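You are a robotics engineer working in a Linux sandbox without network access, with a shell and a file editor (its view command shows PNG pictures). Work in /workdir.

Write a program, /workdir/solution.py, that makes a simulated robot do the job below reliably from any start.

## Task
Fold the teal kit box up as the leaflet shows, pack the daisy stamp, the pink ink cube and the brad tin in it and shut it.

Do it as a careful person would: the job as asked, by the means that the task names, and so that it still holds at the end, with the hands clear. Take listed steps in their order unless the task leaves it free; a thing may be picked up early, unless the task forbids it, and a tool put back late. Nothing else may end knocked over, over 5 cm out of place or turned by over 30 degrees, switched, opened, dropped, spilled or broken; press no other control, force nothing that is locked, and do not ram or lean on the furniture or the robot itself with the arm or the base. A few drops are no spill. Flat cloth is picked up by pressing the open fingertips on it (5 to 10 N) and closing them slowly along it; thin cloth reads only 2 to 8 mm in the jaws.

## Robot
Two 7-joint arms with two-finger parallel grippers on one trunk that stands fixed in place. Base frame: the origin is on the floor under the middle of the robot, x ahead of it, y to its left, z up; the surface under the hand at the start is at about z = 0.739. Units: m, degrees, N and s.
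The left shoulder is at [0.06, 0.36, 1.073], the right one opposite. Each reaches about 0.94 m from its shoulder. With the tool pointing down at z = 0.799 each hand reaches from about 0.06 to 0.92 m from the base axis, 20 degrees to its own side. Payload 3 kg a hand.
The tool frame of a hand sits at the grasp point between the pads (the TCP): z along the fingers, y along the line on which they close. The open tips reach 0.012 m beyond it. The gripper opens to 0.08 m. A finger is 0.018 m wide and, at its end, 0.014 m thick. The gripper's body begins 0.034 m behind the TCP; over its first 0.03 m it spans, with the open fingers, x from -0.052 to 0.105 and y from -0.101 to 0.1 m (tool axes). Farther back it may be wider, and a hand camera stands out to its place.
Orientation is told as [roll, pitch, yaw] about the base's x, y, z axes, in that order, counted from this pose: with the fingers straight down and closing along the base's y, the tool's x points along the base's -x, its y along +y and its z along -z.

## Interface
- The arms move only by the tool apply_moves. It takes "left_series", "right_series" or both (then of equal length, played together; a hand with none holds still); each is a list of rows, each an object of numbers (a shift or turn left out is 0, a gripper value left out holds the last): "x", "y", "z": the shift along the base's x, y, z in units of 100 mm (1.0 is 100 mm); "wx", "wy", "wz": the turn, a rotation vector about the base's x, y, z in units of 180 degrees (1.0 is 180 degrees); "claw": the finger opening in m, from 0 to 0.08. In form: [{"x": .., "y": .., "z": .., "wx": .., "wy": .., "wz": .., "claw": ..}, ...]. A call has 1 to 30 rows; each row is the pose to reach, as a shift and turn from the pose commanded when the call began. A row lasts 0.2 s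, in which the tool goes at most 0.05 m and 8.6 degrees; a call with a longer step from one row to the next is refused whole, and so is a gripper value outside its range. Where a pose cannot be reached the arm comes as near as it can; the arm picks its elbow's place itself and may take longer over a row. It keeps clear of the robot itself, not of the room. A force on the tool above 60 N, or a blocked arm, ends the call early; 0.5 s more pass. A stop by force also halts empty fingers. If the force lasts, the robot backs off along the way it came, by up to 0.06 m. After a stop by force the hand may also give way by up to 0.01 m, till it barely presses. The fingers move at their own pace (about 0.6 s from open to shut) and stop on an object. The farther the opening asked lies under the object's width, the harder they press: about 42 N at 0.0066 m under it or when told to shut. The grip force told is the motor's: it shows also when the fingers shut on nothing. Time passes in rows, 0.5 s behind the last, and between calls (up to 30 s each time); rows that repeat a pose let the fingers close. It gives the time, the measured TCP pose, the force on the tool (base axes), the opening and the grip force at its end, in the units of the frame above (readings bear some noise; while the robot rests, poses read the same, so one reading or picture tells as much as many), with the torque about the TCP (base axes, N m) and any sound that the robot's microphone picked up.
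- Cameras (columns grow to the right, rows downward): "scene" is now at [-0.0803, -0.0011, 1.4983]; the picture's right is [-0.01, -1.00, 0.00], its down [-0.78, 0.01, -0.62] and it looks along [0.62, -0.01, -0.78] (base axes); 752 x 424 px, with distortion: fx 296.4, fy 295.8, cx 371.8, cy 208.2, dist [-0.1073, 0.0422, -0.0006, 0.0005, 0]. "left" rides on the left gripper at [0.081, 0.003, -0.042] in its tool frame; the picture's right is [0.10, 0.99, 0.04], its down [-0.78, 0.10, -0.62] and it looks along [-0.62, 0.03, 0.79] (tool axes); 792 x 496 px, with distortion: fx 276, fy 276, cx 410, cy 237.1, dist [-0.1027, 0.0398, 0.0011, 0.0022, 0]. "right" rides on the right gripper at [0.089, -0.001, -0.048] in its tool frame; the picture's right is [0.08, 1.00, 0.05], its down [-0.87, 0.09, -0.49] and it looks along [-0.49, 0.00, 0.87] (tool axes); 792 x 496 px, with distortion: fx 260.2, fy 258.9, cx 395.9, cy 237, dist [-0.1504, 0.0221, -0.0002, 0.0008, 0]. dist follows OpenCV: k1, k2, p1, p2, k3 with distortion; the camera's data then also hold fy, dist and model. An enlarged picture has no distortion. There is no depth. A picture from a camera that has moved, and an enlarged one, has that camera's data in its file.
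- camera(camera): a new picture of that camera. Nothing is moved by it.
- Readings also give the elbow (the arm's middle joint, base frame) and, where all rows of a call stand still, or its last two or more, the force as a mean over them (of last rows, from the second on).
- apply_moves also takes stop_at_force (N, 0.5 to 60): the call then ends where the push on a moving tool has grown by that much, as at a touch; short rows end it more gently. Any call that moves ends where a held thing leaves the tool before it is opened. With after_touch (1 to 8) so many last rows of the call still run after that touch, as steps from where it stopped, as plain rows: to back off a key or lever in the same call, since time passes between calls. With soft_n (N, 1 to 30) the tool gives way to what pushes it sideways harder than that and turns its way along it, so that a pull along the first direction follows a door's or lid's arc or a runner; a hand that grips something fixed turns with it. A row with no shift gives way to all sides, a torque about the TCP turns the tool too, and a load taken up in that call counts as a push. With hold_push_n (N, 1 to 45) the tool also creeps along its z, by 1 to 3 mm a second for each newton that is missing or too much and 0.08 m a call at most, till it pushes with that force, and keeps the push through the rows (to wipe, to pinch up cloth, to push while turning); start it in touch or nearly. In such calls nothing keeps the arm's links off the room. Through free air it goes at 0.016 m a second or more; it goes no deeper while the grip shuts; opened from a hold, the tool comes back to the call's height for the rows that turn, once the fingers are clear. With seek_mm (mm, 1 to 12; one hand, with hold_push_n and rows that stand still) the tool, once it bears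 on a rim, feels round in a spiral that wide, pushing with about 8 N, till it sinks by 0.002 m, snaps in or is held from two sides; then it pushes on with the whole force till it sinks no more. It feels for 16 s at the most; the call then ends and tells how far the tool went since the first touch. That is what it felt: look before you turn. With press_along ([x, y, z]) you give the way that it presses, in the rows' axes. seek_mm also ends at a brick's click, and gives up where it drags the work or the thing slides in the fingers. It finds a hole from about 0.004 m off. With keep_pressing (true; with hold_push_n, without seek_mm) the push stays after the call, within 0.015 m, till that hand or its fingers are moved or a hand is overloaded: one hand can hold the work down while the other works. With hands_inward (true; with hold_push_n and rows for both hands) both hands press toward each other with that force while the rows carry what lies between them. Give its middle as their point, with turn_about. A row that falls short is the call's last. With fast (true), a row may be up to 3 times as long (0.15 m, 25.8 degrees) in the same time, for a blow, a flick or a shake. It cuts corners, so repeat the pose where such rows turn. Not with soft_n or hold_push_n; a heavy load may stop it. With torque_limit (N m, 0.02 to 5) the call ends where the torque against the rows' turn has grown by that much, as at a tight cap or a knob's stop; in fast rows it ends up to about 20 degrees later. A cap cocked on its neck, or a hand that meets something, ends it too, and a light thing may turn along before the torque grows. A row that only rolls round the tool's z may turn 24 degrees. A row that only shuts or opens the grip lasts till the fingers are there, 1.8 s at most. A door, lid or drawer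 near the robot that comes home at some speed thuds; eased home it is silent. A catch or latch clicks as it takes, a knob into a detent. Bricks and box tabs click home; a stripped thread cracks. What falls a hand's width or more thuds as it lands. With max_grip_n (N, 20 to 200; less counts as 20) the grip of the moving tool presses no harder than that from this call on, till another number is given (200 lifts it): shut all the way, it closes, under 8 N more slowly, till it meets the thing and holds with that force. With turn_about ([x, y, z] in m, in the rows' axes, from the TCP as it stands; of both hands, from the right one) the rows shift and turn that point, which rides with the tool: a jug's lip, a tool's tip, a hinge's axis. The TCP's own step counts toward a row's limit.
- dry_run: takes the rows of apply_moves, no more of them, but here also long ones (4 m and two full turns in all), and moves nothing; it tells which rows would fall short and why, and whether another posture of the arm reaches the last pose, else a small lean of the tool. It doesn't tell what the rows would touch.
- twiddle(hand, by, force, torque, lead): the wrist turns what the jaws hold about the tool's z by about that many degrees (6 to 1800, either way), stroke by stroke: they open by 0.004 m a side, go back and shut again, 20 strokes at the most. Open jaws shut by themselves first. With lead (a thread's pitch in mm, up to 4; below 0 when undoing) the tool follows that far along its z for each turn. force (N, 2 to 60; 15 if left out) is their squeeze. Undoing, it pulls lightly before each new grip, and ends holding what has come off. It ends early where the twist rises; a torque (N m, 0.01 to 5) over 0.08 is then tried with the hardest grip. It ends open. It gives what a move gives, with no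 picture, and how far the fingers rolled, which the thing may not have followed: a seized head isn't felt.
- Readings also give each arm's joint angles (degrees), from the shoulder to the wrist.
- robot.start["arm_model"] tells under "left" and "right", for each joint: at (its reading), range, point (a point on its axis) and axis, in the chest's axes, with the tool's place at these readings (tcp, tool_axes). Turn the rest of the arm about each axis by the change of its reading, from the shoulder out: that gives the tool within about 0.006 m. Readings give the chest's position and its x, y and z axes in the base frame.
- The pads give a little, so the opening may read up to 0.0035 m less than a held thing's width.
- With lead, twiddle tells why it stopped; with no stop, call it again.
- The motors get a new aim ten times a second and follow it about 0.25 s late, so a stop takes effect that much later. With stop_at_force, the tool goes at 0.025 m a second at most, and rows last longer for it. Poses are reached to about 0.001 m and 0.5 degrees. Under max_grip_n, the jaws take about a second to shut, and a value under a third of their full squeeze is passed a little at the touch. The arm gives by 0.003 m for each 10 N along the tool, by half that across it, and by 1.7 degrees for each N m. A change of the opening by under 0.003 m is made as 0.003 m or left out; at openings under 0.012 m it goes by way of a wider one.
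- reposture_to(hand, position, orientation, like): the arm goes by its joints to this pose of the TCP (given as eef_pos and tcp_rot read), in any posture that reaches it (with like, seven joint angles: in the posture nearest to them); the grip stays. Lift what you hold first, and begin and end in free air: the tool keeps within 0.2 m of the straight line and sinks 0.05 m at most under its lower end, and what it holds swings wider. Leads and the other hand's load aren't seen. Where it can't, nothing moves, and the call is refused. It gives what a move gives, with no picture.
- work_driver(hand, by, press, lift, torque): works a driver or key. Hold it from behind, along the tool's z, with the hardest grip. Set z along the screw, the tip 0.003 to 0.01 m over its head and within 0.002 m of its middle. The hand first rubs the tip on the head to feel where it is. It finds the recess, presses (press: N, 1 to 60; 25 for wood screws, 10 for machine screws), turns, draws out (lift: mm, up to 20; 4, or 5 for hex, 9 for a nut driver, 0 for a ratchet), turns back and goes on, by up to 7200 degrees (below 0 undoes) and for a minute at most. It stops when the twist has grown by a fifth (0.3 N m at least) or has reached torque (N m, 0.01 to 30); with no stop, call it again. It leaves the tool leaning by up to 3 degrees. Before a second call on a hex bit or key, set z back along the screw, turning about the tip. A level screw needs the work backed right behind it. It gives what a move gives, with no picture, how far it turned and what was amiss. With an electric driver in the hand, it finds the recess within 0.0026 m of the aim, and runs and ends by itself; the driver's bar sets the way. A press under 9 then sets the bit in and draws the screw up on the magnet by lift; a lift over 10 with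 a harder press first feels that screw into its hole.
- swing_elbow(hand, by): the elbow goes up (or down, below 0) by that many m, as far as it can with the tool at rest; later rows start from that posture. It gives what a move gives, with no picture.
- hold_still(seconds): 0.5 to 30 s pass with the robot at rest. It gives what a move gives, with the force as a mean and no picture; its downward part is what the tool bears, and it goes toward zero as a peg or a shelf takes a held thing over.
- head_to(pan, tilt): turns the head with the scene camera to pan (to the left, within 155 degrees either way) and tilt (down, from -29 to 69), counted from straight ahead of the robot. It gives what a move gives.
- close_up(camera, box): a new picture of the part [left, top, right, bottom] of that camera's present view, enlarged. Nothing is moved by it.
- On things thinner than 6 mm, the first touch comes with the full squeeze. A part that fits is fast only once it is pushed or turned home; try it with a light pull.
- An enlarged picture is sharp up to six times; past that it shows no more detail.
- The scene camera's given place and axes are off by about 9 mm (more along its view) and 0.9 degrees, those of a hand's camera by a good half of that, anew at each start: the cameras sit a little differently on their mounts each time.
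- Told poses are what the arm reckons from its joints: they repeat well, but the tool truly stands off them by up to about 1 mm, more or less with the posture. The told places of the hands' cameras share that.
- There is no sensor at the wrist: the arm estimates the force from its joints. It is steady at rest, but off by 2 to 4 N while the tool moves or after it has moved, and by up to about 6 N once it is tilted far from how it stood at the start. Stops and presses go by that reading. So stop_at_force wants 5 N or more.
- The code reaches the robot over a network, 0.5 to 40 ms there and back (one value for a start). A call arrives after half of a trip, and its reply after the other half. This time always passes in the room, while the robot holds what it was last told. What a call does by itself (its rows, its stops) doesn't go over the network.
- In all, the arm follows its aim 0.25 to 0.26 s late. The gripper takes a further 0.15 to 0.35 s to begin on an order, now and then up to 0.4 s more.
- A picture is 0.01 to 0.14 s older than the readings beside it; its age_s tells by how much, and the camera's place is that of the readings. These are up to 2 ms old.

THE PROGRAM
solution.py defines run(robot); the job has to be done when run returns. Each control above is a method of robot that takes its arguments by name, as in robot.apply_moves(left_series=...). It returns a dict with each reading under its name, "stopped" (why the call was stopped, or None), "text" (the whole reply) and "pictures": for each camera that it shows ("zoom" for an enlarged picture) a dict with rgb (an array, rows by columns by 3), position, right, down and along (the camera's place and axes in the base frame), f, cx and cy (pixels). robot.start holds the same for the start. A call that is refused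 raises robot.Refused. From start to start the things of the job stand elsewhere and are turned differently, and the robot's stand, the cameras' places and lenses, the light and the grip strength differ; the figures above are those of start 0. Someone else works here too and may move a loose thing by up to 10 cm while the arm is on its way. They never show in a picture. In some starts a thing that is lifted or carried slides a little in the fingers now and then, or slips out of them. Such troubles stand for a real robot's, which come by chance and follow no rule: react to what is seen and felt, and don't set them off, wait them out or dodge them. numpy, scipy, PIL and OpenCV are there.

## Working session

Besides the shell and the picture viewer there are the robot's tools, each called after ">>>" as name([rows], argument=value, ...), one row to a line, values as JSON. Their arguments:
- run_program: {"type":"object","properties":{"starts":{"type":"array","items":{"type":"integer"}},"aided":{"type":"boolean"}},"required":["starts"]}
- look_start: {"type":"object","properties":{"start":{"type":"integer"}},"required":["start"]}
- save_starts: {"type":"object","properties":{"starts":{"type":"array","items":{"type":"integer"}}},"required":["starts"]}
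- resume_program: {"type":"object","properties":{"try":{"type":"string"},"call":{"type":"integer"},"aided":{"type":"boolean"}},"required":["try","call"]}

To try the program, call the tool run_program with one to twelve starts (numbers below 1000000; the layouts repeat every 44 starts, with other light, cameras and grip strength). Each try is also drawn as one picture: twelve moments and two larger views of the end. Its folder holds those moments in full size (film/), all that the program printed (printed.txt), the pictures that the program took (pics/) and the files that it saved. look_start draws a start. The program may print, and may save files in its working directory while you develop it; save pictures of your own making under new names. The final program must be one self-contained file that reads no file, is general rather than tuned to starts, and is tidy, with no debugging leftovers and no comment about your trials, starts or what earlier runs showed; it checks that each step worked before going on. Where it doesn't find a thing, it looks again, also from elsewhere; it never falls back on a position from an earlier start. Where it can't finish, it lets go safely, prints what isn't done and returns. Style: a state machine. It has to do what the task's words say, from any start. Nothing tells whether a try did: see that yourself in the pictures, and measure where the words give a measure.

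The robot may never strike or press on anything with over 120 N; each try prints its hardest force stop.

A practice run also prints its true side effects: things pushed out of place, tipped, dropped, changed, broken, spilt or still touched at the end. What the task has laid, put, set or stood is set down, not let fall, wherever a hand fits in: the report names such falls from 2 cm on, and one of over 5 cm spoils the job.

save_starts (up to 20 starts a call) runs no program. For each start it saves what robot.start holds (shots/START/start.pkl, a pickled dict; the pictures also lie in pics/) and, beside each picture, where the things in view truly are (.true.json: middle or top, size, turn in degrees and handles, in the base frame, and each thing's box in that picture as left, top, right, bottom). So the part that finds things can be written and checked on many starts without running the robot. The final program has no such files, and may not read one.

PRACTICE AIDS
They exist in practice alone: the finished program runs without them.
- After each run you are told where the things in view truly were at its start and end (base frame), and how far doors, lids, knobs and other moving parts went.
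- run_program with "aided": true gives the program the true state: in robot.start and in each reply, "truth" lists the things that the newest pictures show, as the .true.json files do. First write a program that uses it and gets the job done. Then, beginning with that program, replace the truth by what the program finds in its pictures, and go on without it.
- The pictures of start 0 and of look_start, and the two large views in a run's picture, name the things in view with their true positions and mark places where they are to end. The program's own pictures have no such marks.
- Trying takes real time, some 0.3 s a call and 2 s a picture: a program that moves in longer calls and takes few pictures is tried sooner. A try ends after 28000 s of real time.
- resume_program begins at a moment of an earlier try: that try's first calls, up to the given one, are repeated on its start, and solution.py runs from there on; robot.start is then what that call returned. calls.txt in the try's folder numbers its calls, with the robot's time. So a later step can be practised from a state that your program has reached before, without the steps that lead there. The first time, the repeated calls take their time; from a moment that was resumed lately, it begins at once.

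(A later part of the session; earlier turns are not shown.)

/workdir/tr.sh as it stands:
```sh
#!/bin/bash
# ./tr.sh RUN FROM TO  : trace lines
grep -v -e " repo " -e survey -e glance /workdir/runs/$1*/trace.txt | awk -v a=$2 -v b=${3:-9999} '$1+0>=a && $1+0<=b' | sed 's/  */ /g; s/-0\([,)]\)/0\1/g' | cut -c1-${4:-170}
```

```bash
cd /workdir; ./tr.sh 044_start0 220 252 120; ./tr.sh 044_start0 263 276 130; ./tr.sh 044_start0 394 411 150; tail -7 runs/044_start24/joints.txt | sed 's/\[[^]]*\] //' | cut -c1-70; awk '$1>=261&&$1<=274' runs/044_start0/joints.txt | sed 's/\[[^]]*\] //' | cut -c1-60 | sed -n '1p;5p;7,8p;12,13p'
```

```text
220 lock_f:1056 R(-0.1,132.2,18.0)F(0,0,1)g80 | 
221 lock_f:1056 P R(-0.4,132.4,16.3)F(5,0,28)g80 | 
222 lock_f:1057 hold L(-52.2,-217.2,88.1)F(-1,-2,0)g34 R(-0.4,132.4,16.3)F(5,0,28)g80 | 
224 catch_:948 L(-51.3,-216.0,15.3)F(-1,-1,0)g34 | 
225 catch_:949 L(-52.9,-206.7,12.2)F(0,-14,3)g33 | box(-1,0,0) 
226 lock_f:1059 L(-52.7,-179.7,71.6)F(-3,-6,2)g34 | FW=17 WT=27 IW=14 box(-1,2,0) 
227 lock_f:1060 L(-52.0,-219.0,19.2)F(-1,-1,-1)g34 | FW=4 WT=10 IW=1 box(-1,1,0) 
228 lock_f:1061 R(3.5,184.8,216.0)F(0,1,1)g80 | box(0,1,0) 
230 lock_f:1062 R(0.6,69.7,142.5)F(-1,1,1)g80 | 
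231 lock_f:1062 R(-0.3,69.5,66.3)F(0,1,0)g80 | 
232 lock_f:1062 P R(-0.9,69.3,62.7)F(0,1,19)g78 | RS=83 
233 lock_f:1063 P R(-1.3,69.0,58.0)F(1,1,27)g70 | RS=89 LS=86 box(-1,1,0) 
234 lock_f:1064 L(-52.3,-162.1,81.0)F(-1,-4,2)g34 | FW=33 WT=28 IW=12 
235 lock_f:1066 L(-51.9,-74.9,90.9)F(0,-4,2)g34 | RFE=90 LFE=91 FW=91 WT=34 
236 lock_f:1067 L(-51.1,-62.2,60.2)F(-3,-2,7)g34 | LS=88 LFE=96 WT=79 IW=14 
237 lock_f:1068 L(-50.4,-60.3,32.4)F(-3,-3,8)g32 | LFE=91 FW=89 WT=90 IW=51 
238 lock_f:1069 R(4.8,118.7,214.7)F(0,2,0)g72 | LS=90 LBE=86 WT=94 IW=47 box(-1,0,0) 
239 lock_f:1070 L(-50.4,-56.8,29.9)F(1,0,0)g34 | WT=96 box(-4,1,0) 
240 lock_f:1071 L(-50.5,-61.1,29.8)F(-1,-1,1)g25 | IW=58 
241 lock_f:1072 L(-50.6,-61.5,24.4)F(-1,0,6)g24 | IW=62 
242 lock_f:1075 L(-50.6,-65.3,24.4)F(2,1,7)g9 | LS=88 WT=72 IW=108 box(-3,4,0) 
243 lock_f:1076 L(-50.7,-65.4,24.4)F(1,1,6)g9 | 
244 lock_f:1078 P L(-50.7,-65.0,24.2)F(2,-3,21)g9 | 
245 lock_f:1079 L(-50.7,-65.1,24.1)F(0,0,-1)g24 | WT=76 IW=103 box(-4,3,0) 
246 lock_f:1075 L(-50.6,-65.0,18.3)F(-1,0,14)g9 | WT=82 IW=98 box(-3,4,0) ['heard: click, click']
247 lock_f:1076 L(-50.6,-65.0,18.3)F(-1,0,14)g9 | 
248 lock_f:1078 P L(-50.6,-65.1,18.2)F(0,-5,26)g9 | 
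249 lock_f:1079 L(-50.4,-65.0,18.3)F(0,0,0)g24 | IW=96 
264 raise_:1090 R(0.3,-68.4,30.1)F(-1,0,2)g40 | box(0,-2,0) 
265 raise_:1090 R(0.6,-68.2,29.2)F(-1,0,1)g10 | IW=98 box(0,0,0) 
266 raise_:1091 R(18.8,-67.6,29.9)F(-1,1,0)g10 | box(-10,-5,25) 
267 tilt_t:1086 R(-0.2,96.0,142.5)F(1,-1,4)g10 | RBE=89 LBE=89 BW=87 box(0,5,0) t87 
268 raise_:1093 hold R(-0.2,95.6,142.5)F(0,0,3)g10 | box(0,5,0) t86 
269 tilt_t:1086 R(-0.3,-67.7,30.4)F(-1,1,1)g10 | RBE=86 LBE=86 BW=38 box(0,1,0) 
270 raise_:1096 R(87.3,-71.5,30.1)F(0,2,3)g10 | box(39,-23,45) 
271 tilt_t:1086 R(0.0,-9.7,118.7)F(0,1,0)g10 | BW=44 box(1,0,0) t44 
272 raise_:1099 R(0.1,-9.8,118.7)F(0,0,0)g40 | BW=41 box(0,0,0) t41 
273 raise_:1099 R(-0.4,32.2,162.4)F(-1,0,0)g40 | 
394 shut:1122 L(-0.0,-72.7,142.3)F(1,-4,-1)g40 | 
395 shut:1122 L(0.2,-72.5,66.7)F(2,-3,0)g40 | 
396 shut:1122 P L(-0.0,-71.7,64.7)F(1,-2,16)g40 | WT=87 IW=92 box(0,-2,0) 
398 shut:1123 R(0.2,307.4,136.7)F(0,1,1)g80 | 
399 shut:1124 R(-0.1,272.2,77.1)F(0,1,2)g80 | FL=67 
400 shut:1125 R(-0.2,69.1,91.2)F(1,2,2)g80 | RBE=90 LBE=90 BW=90 LID=36 
401 shut:1126 R(-0.5,49.2,71.4)F(0,1,2)g80 | WT=92 IW=87 LID=59 FL=54 
402 shut:1127 L(0.2,-72.5,71.9)F(2,-4,-2)g40 | box(0,-3,0) 
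403 shut:1128 L(-0.6,-130.1,98.4)F(1,-2,-2)g40 | 
404 shut:1129 L(-0.4,-66.0,89.3)F(0,-8,-1)g40 | BW=87 LID=65 FL=104 box(0,0,0) 
405 shut:1130 L(-0.6,-70.4,70.6)F(0,-7,0)g40 R(-0.4,46.4,66.3)F(-1,3,5)g80 | LID=72 FL=106 box(0,-1,0) 
406 shut:1132 R(-1.0,44.6,60.0)F(-1,7,6)g80 | LID=83 FL=92 box(0,1,0) 
407 shut:1133 L(-0.6,-108.9,80.6)F(0,-1,-1)g40 | box(0,-2,0) 
408 shut:1134 R(-0.4,39.9,46.3)F(-1,0,4)g80 | LID=95 FL=85 
409 shut:1135 hold L(-0.5,-108.9,80.6)F(3,-2,0)g40 R(-0.4,39.9,45.8)F(-1,0,3)g80 | 
410 shut:1136 R(-0.2,55.5,129.0)F(-1,0,1)g80 | 
279 [-49.0, 27.5, 91.0, 135.2, -36.1, 51.7, 61.4] [-49.269433183167706
280 [-12.8, 37.7, 56.7, 127.6, -50.6, 41.7, 74.4] 
281 [-12.9, 37.8, 56.6, 127.6, -50.7, 41.5, 74.5] 
283 [-6.4, 44.4, 48.0, 124.9, -58.8, 37.6, 79.3] 
284 [-6.3, 44.4, 47.9, 124.9, -58.8, 37.6, 79.4] 
285 [-9.5, 44.5, 51.7, 129.6, -63.5, 38.1, 60.1] 
286 [-59.6, 79.1, 74.4, 136.8, -35.5, 41.7, 10.9] 
261 [-14.7, 35.9, 56.9, 131.7, -51.4, 39.0, 76.1] 
266 [-9.9, 43.2, 49.9, 131.4, -64.1, 35.6, 60.2] 
268 [-67.5, 86.8, 68.7, 124.7, -2.0, 62.6, -20.7] 
269 [20.0, 29.0, 22.1, 135.4, -32.6, 20.0, 40.7] 
273 [-35.2, 41.7, 66.9, 123.3, -5.3, 69.6, -35.8] 
274 [-49.0, 34.1, 76.2, 126.4, -1.2, 76.5, -40.3] 
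```

```bash
cd /workdir && wc -l src/*.py && cat b.sh
```

```text
   84 src/a_base.py
   88 src/b_card.py
  202 src/c_arms.py
  211 src/d_vision.py
  141 src/e_room.py
  172 src/g_bench.py
  271 src/h_job.py
 1169 total
#!/bin/bash
# ./b.sh            final build;   ./b.sh dev "OPT=dict(...)" [RUN STATE-NAME]   build with dev hook
cd /workdir; cat src/*.py > solution.py
if [ "$1" = dev ]; then
python3 - >> solution.py <<F
import glob,pickle,base64,sys
print('OPT=dict($2)')
blob=None
if "$3":
    d=glob.glob('runs/$3*')[0]; L=[l.split('|') for l in open(d+'/states.txt') if "$4" in l.split('|')[1]]
    n,name,blob=L[0]; print('resume',d,'call',n,name,file=sys.stderr); blob=blob.strip()
print('BLOB=',repr(blob))
F
cat dev/hook.py >> solution.py; fi
python3 -c "
import ast,builtins,sys
src=open('solution.py').read(); t=ast.parse(src)
d={n.id for n in ast.walk(t) if isinstance(n,ast.Name) and not isinstance(n.ctx,ast.Load)}|{n.name for n in ast.walk(t) if isinstance(n,(ast.FunctionDef,ast.ClassDef,ast.ExceptHandler))}|{n.arg for n in ast.walk(t) if isinstance(n,ast.arg)}|{(a.asname or a.name) for n in ast.walk(t) if isinstance(n,(ast.Import,ast.ImportFrom)) for a in n.names}|set(dir(builtins))
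u={n.id for n in ast.walk(t) if isinstance(n,ast.Name)}-d
if u: print('UNDEFINED',u)
"
```

```bash
cd /workdir && cat src/a_base.py src/b_card.py src/c_arms.py
```

```text
"""Folds the teal kit box, packs the stamp, the ink cube and the tin in it and shuts it.

Lengths are in mm, angles in degrees. A pose is a pair (position, rotation matrix). The box frame lies on
the table under the middle of the box's floor, with y toward the lid and z up.
"""
import itertools
from collections import Counter, namedtuple
from functools import partial

import cv2
import numpy as np
from scipy.optimize import least_squares
from scipy.spatial.transform import Rotation

SIDE = {"left": -1, "right": 1}
HAND = {-1: "left", 1: "right"}
UP = np.array([0.0, 0.0, 1.0])


class Setback(Exception):
    """A step did not go as planned; it may be tried again."""


# ---------------------------------------------------------------------------------------------- geometry

def sind(angle):
    return np.sin(np.radians(angle))


def cosd(angle):
    return np.cos(np.radians(angle))


def wrap(angle):
    return (angle + 180) % 360 - 180


def bearing(vector):
    return np.degrees(np.arctan2(vector[1], vector[0]))


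def length(vectors):
    return np.linalg.norm(vectors, axis=-1)


def unit(vectors):
    return vectors / np.maximum(length(vectors), 1e-9)[..., None]


def dot(a, b):
    return (a * b).sum(-1)


def turn(vector):
    return Rotation.from_rotvec(np.radians(vector)).as_matrix()


def turn_vector(matrix):
    return np.degrees(Rotation.from_matrix(matrix).as_rotvec())


def rx(angle):
    return turn([angle, 0, 0])


def ry(angle):
    return turn([0, angle, 0])


def rz(angle):
    return turn([0, 0, angle])


def around(corners, spacing):
    """Points along a closed polygon."""
    corners = np.asarray(corners, float)
    return np.concatenate([np.linspace(a, b, int(length(b - a) / spacing) + 1, endpoint=False)
                           for a, b in zip(corners, np.roll(corners, -1, 0))])


def mirrored(half):
    return half + [(-x, y) for x, y in half[::-1]]


# ---------------------------------------------------------------------------------------------- the card

Panel = namedtuple("Panel", "parent hinge axis outline cut")
HALF_CARD = 1.5
BACK_HINGE = np.array([0, 71.6, HALF_CARD])
WALL, LID = 48.9, 133.0
FRONT_Y, RIM = -68.3, 52.0


def cutting_pattern():
    """The panels as the blank lies flat; cut lists the edges that show the brown core of the card."""
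    panels = {
        "floor": Panel(None, None, None, mirrored([(86.5, -71.6), (86.5, 71.6)]), ()),
        "front": Panel("floor", (0, -71.6), (-1, 0), mirrored([(86.4, -120.7), (86.4, -71.6)]), ()),
        "top": Panel("front", (0, -120.7), (-1, 0), mirrored([(84.4, -127.4), (84.4, -120.7)]), ()),
        "inner": Panel("top", (0, -127.4), (-1, 0), mirrored([(81.8, -175), (84.2, -127.4)]), ()),
        "back": Panel("floor", (0, 71.6), (1, 0), mirrored([(86.4, 71.6), (86.4, 120.5)]), ()),
        "lid": Panel("back", (0, 120.5), (1, 0), mirrored([(82, 120.5), (82, 253.5)]), ()),
        "flap": Panel("lid", (0, 253.5), (1, 0), mirrored([(76.8, 253.5), (64.5, 293.3)]), (1,)),
    }
    wing = [(81.8, 127), (95.5, 132.2), (106, 142.7), (122.2, 171), (122.2, 229.8), (81.8, 247)]
    ear = [(89.8, 68.2), (133.2, 68.2), (133.2, 105), (122.4, 124.6), (89.8, 124.6)]
    side = [(86.5, -68.2), (135.5, -68.2), (135.5, 68.2), (86.5, 68.2)]
    tab = [(30, -175), (33.3, -178), (63.5, -178), (67, -175)]
    for hand, s in SIDE.items():
        panels[f"{hand} side"] = Panel("floor", (s * 86.5, 0), (0, -s), np.multiply(side, (s, 1)), (1,))
        panels[f"{hand} wing"] = Panel("lid", (s * 81.8, 0), (0, -s), np.multiply(wing, (s, 1)), (3,))
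        panels[f"{hand} tab"] = Panel("inner", (0, -175), (-1, 0), np.multiply(tab, (s, 1)), ())
        for end, e in (("front", -1), ("back", 1)):
            panels[f"{hand} {end} ear"] = Panel(f"{hand} side", (0, e * 68.2), (e, 0), np.multiply(ear, (s, e)), (1,))
    return {name: panel._replace(outline=np.c_[panel.outline, np.zeros(len(panel.outline))])
            for name, panel in panels.items()}


PANELS = cutting_pattern()


def flat_blank(x, y, z, yaw):
    """A state of the box: its place, whether the tray is tipped back onto the lid, and each crease's angle."""
    return {"x": x, "y": y, "z": z, "yaw": yaw, "tipped": False, **dict.fromkeys(PANELS, 0.0)}


def box_frame(box):
    return np.array([box["x"], box["y"], box["z"]]), rz(box["yaw"])


def compose(outer, inner):
    return outer[0] + outer[1] @ inner[0], outer[1] @ inner[1]


def pivot(point, matrix):
    """The motion that turns by the matrix about the point."""
    return point - matrix @ point, matrix


def panel_frames(box):
    floor = compose(box_frame(box), pivot(BACK_HINGE, rx(-box["back"] * box["tipped"])))
    frames = {"floor": compose(floor, (HALF_CARD * UP, np.eye(3)))}
    hinged = [(name, panel) for name, panel in PANELS.items() if panel.parent]
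    bends = turn([np.append(panel.axis, 0) * box[name] for name, panel in hinged])
    for (name, panel), bend in zip(hinged, bends):
        frames[name] = compose(frames[panel.parent], pivot(np.append(panel.hinge, 0), bend))
    return frames


def panel_corners(box):
    return [PANELS[name].outline @ axes.T + origin for name, (origin, axes) in panel_frames(box).items()]


def edge_normals(outline):
    normals = unit(np.cross(np.roll(outline, -1, 0) - outline, UP))
    return normals * np.sign(dot(normals, outline - outline.mean(0)))[:, None]


def first_hit(frames, eye, rays):
    """How far each unit ray from the eye goes before it meets a face of the card."""
    nearest = np.full(len(rays), np.inf)
    for name, (origin, axes) in frames.items():
        outline = PANELS[name].outline
        normals = edge_normals(outline)
        start, ways = (eye - origin) @ axes, rays @ axes
        for face in (-HALF_CARD, HALF_CARD):
            far = (face - start[2]) / (ways[:, 2] + 1e-12)
            inside = ((start + ways * far[:, None]) @ normals.T <= dot(normals, outline)).all(1)
            nearest = np.where(inside & (far > 0), np.minimum(nearest, far), nearest)
    return nearest


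# ---------------------------------------------------------------------------------------------- the arms

FINGER, TIP = 14.0, 12.0
TOOL_AT_ZERO = np.diag([-1.0, 1.0, -1.0])
GIVE_PER_NEWTON = 0.33


def tool(camera, lean=0.0):
    """Fingers down, the hand's camera toward the given bearing; a positive lean tips the hand toward it."""
    return rz(camera) @ ry(lean) @ np.diag([1.0, -1.0, -1.0])


def put(point, axes, on_tool=(0, 0, TIP)):
    """The pose that puts a point of the tool, by default the middle of the tips, at the given point."""
    return np.asarray(point, float) - axes @ np.asarray(on_tool, float), axes


def put_corner(point, axes, toward):
    """The same for the centre of that rounded corner of the tips, 4 mm in radius, which leads the given way."""
    return put(point, axes, (4.75 * np.sign(axes[:, 0] @ toward), 0, TIP - 4))


def put_back(point, axes, toward, gap=0.0):
    """The same for the outer edge of that fingertip which leads the given way."""
    return put(point, axes, (0, (gap / 2 + FINGER) * np.sign(axes[:, 1] @ toward), TIP))


def shifted(pose, shift):
    return pose[0] + shift, pose[1]


def between(a, b, share):
    return a[0] + (b[0] - a[0]) * share, turn(turn_vector(b[1] @ a[1].T) * share) @ a[1]


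def signed_angle(a, b, axis):
    return np.degrees(np.arctan2(dot(np.cross(a, b), axis), dot(a, b)))


class Arms:
    """Moves the hands along poses in the base frame and keeps the latest readings."""

    def __init__(self, robot):
        self.robot = robot
        self.reading = robot.start
        self.clicks = 0
        self.aim = {hand: self.pose(hand) for hand in SIDE}
        self.unsure = set()
        model, chest = robot.start["arm_model"], np.array(robot.start["chest position"])
        self.shoulder = {hand: 1000 * (chest + model[hand]["point"][0]) for hand in SIDE}
        self.limits = {hand: np.array(model[hand]["range"]) for hand in SIDE}

    def call(self, control, **arguments):
        try:
            reply = getattr(self.robot, control)(**arguments)
        except self.robot.Refused as refusal:
            raise Setback(f"{control} was refused: {refusal}") from refusal
        if "left_eef_pos" in reply:
            self.reading = reply
        self.clicks += sum(line.count("click") for line in reply["text"].splitlines() if "heard" in line)
        return reply

    def pose(self, hand):
        axes = Rotation.from_euler("xyz", self.reading[f"{hand}_tcp_rot"], degrees=True).as_matrix()
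        return 1000 * np.array(self.reading[f"{hand}_eef_pos"]), axes @ TOOL_AT_ZERO

    def force(self, hand):
        return np.array(self.reading[f"{hand}_ft_force"])

    def gap(self, hand):
        return 1000 * self.reading[f"{hand}_finger_gap"]

    def wait(self, seconds):
        self.call("hold_still", seconds=seconds)

    def play(self, series, **options):
        """One call of rows. Returns why it ended early, if it did; the aims then restart from the readings."""
        reply = self.call("apply_moves", **{f"{hand}_series": rows for hand, rows in series.items()}, **options)
        why = reply["stopped"] or ("a pose was out of reach" if "short by" in reply["text"] else None)
        if why:
            for hand in (SIDE if reply["stopped"] else series):
                self.aim[hand] = self.pose(hand)
                self.unsure.add(hand)
        return why

    def rows(self, paths, step, swing):
        """Cuts the paths into equally many rows of at most step mm and swing degrees."""
        count = max(map(len, paths.values()))
        paths = {hand: [self.aim[hand], *path, *path[-1:] * (count - len(path))] for hand, path in paths.items()}
        rows = {hand: [] for hand in paths}
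        for i in range(count):
            legs = [path[i:i + 2] for path in paths.values()]
            parts = max(max(length(b[0] - a[0]) / step, length(turn_vector(b[1] @ a[1].T)) / swing) for a, b in legs)
            for hand, (a, b) in zip(paths, legs):
                rows[hand] += [between(a, b, share) for share in np.linspace(0, 1, int(parts) + 2)[1:]]
        return rows

    def row(self, hand, pose, gap):
        place, axes = self.aim[hand]
        values = np.r_[(pose[0] - place) / 100, turn_vector(pose[1] @ axes.T) / 180]
        row = dict(zip(("x", "y", "z", "wx", "wy", "wz"), values.tolist()))
        return row if gap is None else {**row, "claw": gap / 1000}

    def move(self, paths, gaps=None, step=40, swing=8, guard=None):
        """Follows the paths. With a guard in newtons it tells whether a touch ended them; other stops raise."""
        paths = {hand: path if isinstance(path, list) else [path] for hand, path in paths.items()}
        for hand in self.unsure & set(paths):
            if length(self.force(hand)) < 6:
                self.aim[hand] = self.pose(hand)
                self.unsure.discard(hand)
        rows = self.rows(paths, step, swing)
        options = {"stop_at_force": guard} if guard else {}
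        while any(rows.values()):
            why = self.play({hand: [self.row(hand, pose, (gaps or {}).get(hand)) for pose in poses[:30]]
                             for hand, poses in rows.items()}, **options)
            done = 30
            if why is None:
                self.aim.update({hand: poses[:30][-1] for hand, poses in rows.items()})
            elif "left the tool" in why:
                hand = max(rows, key=lambda h: length(rows[h][:30][-1][0] - rows[h][0][0]))
                done = int(np.argmin([length(pose[0] - self.aim[hand][0]) for pose in rows[hand][:30]]))
            elif guard and "reach" not in why:
                return True
            else:
                raise Setback(why)
            rows = {hand: poses[done:] for hand, poses in rows.items()}
            if why:
                rows = self.rows(rows, step, swing)
        return False

    def shift(self, hand, shift, **options):
        return self.move({hand: shifted(self.pose(hand), shift)}, **options)

    def grip(self, hand, gap, **options):
        for _ in range(2):
            if not self.play({hand: [{"claw": gap / 1000}] * 2}, **options):
                break

    def press(self, hand, force, gap=None, rows=3, keep=True):
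        """Lets the hand sink until it bears down with the force."""
        row = {} if gap is None else {"claw": gap / 1000}
        why = self.play({hand: [row] * rows}, hold_push_n=force, keep_pressing=keep, press_along=[0, 0, -1])
        if why and "left the tool" not in why:
            raise Setback(why)
        place = np.append(self.aim[hand][0][:2], self.pose(hand)[0][2] - GIVE_PER_NEWTON * force)
        self.aim[hand] = place, self.aim[hand][1]
        self.unsure.add(hand)

    def postures(self, hand, pose):
        """Joint angles that reach the pose, with the elbow's outward swing and the room to the nearest limit."""
        s, (low, high), (place, axes) = SIDE[hand], self.limits[hand].T, pose
        roll, down = np.arange(low[6], high[6], 0.25), axes[:, 2]
        offset = np.outer(sind(s * roll), axes[:, 1]) - np.outer(cosd(roll), axes[:, 0])
        wrist = place - 207 * down - 88 * offset - self.shoulder[hand]
        upper, fore, far = np.hypot(316, 82.5), np.hypot(384, 82.5), length(wrist)
        wrist = unit(wrist)
        with np.errstate(invalid="ignore"):
            at_shoulder = np.arccos((upper**2 + far**2 - fore**2) / (2 * upper * far)) + np.arctan2(82.5, 316)
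            at_wrist = np.arccos((fore**2 + far**2 - upper**2) / (2 * fore * far)) + np.arctan2(82.5, 384)
            spread = np.arccos(np.cos(at_wrist) / np.hypot(wrist @ down, dot(wrist, offset)))
        found = []
        for branch, forward in itertools.product((1, -1), (1, -1)):
            bend = np.arctan2(wrist @ down, dot(wrist, offset)) + branch * spread
            forearm = np.cos(bend)[:, None] * offset + np.sin(bend)[:, None] * down
            elbow = unit(np.cross(wrist, forearm))
            arm = np.cos(at_shoulder)[:, None] * wrist + np.sin(at_shoulder)[:, None] * np.cross(wrist, elbow)
            pan = bearing(forward * arm.T)
            found.append(np.c_[s * pan, forward * np.degrees(np.arccos(np.clip(arm[:, 2], -1, 1))),
                               s * signed_angle(np.c_[-sind(pan), cosd(pan), 0 * pan], elbow, arm),
                               np.degrees(at_shoulder + at_wrist),
                               s * signed_angle(elbow, np.cross(offset, down), forearm),
                               wrap(17 - np.degrees(bend)) + 73, roll,
                               s * signed_angle(unit(np.cross(UP, wrist)), elbow, wrist)])
        found = np.concatenate(found)
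        found = found[np.isfinite(found).all(1)]
        found = found[np.abs(found[:, 4]) < 120]
        joints = found[:, :7]
        return joints, found[:, 7], np.minimum(np.minimum(joints - low, high - joints).min(1), joints[:, 3] - 30)

    def take_posture(self, hand, pose, work=()):
        """Goes to the pose with the elbow where the joints have most room for the poses of the work to come."""
        options = [self.postures(hand, p) for p in (pose, *work)]

        def merit(choice):
            rooms = [room[(np.abs(swings - choice[0]) < 5) & (joints[:, 1] * choice[1] > 0)].max(initial=-60)
                     for joints, swings, room in options]
            return min(*rooms, 20) + min(rooms[0], 0) - abs(choice[0] - 30) / 3 + choice[1]

        swing, forward = max(itertools.product(range(-20, 45, 5), (1, -1)), key=merit)
        joints, swings, room = options[0]
        if not len(joints):
            raise Setback(f"the {hand} hand cannot reach its work")
        like = joints[np.argmax(np.minimum(room, 20) / 3 - np.abs(swings - swing) + 20 * np.sign(joints[:, 1] * forward))]
        angles = Rotation.from_matrix(pose[1] @ TOOL_AT_ZERO).as_euler("xyz", degrees=True)
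        reply = self.call("reposture_to", hand=hand, position=(pose[0] / 1000).tolist(),
                          orientation=angles.tolist(), like=like.tolist())
        self.unsure.discard(hand)
        self.aim[hand] = self.pose(hand) if reply["stopped"] else pose
        if reply["stopped"]:
            raise Setback(reply["stopped"])
```

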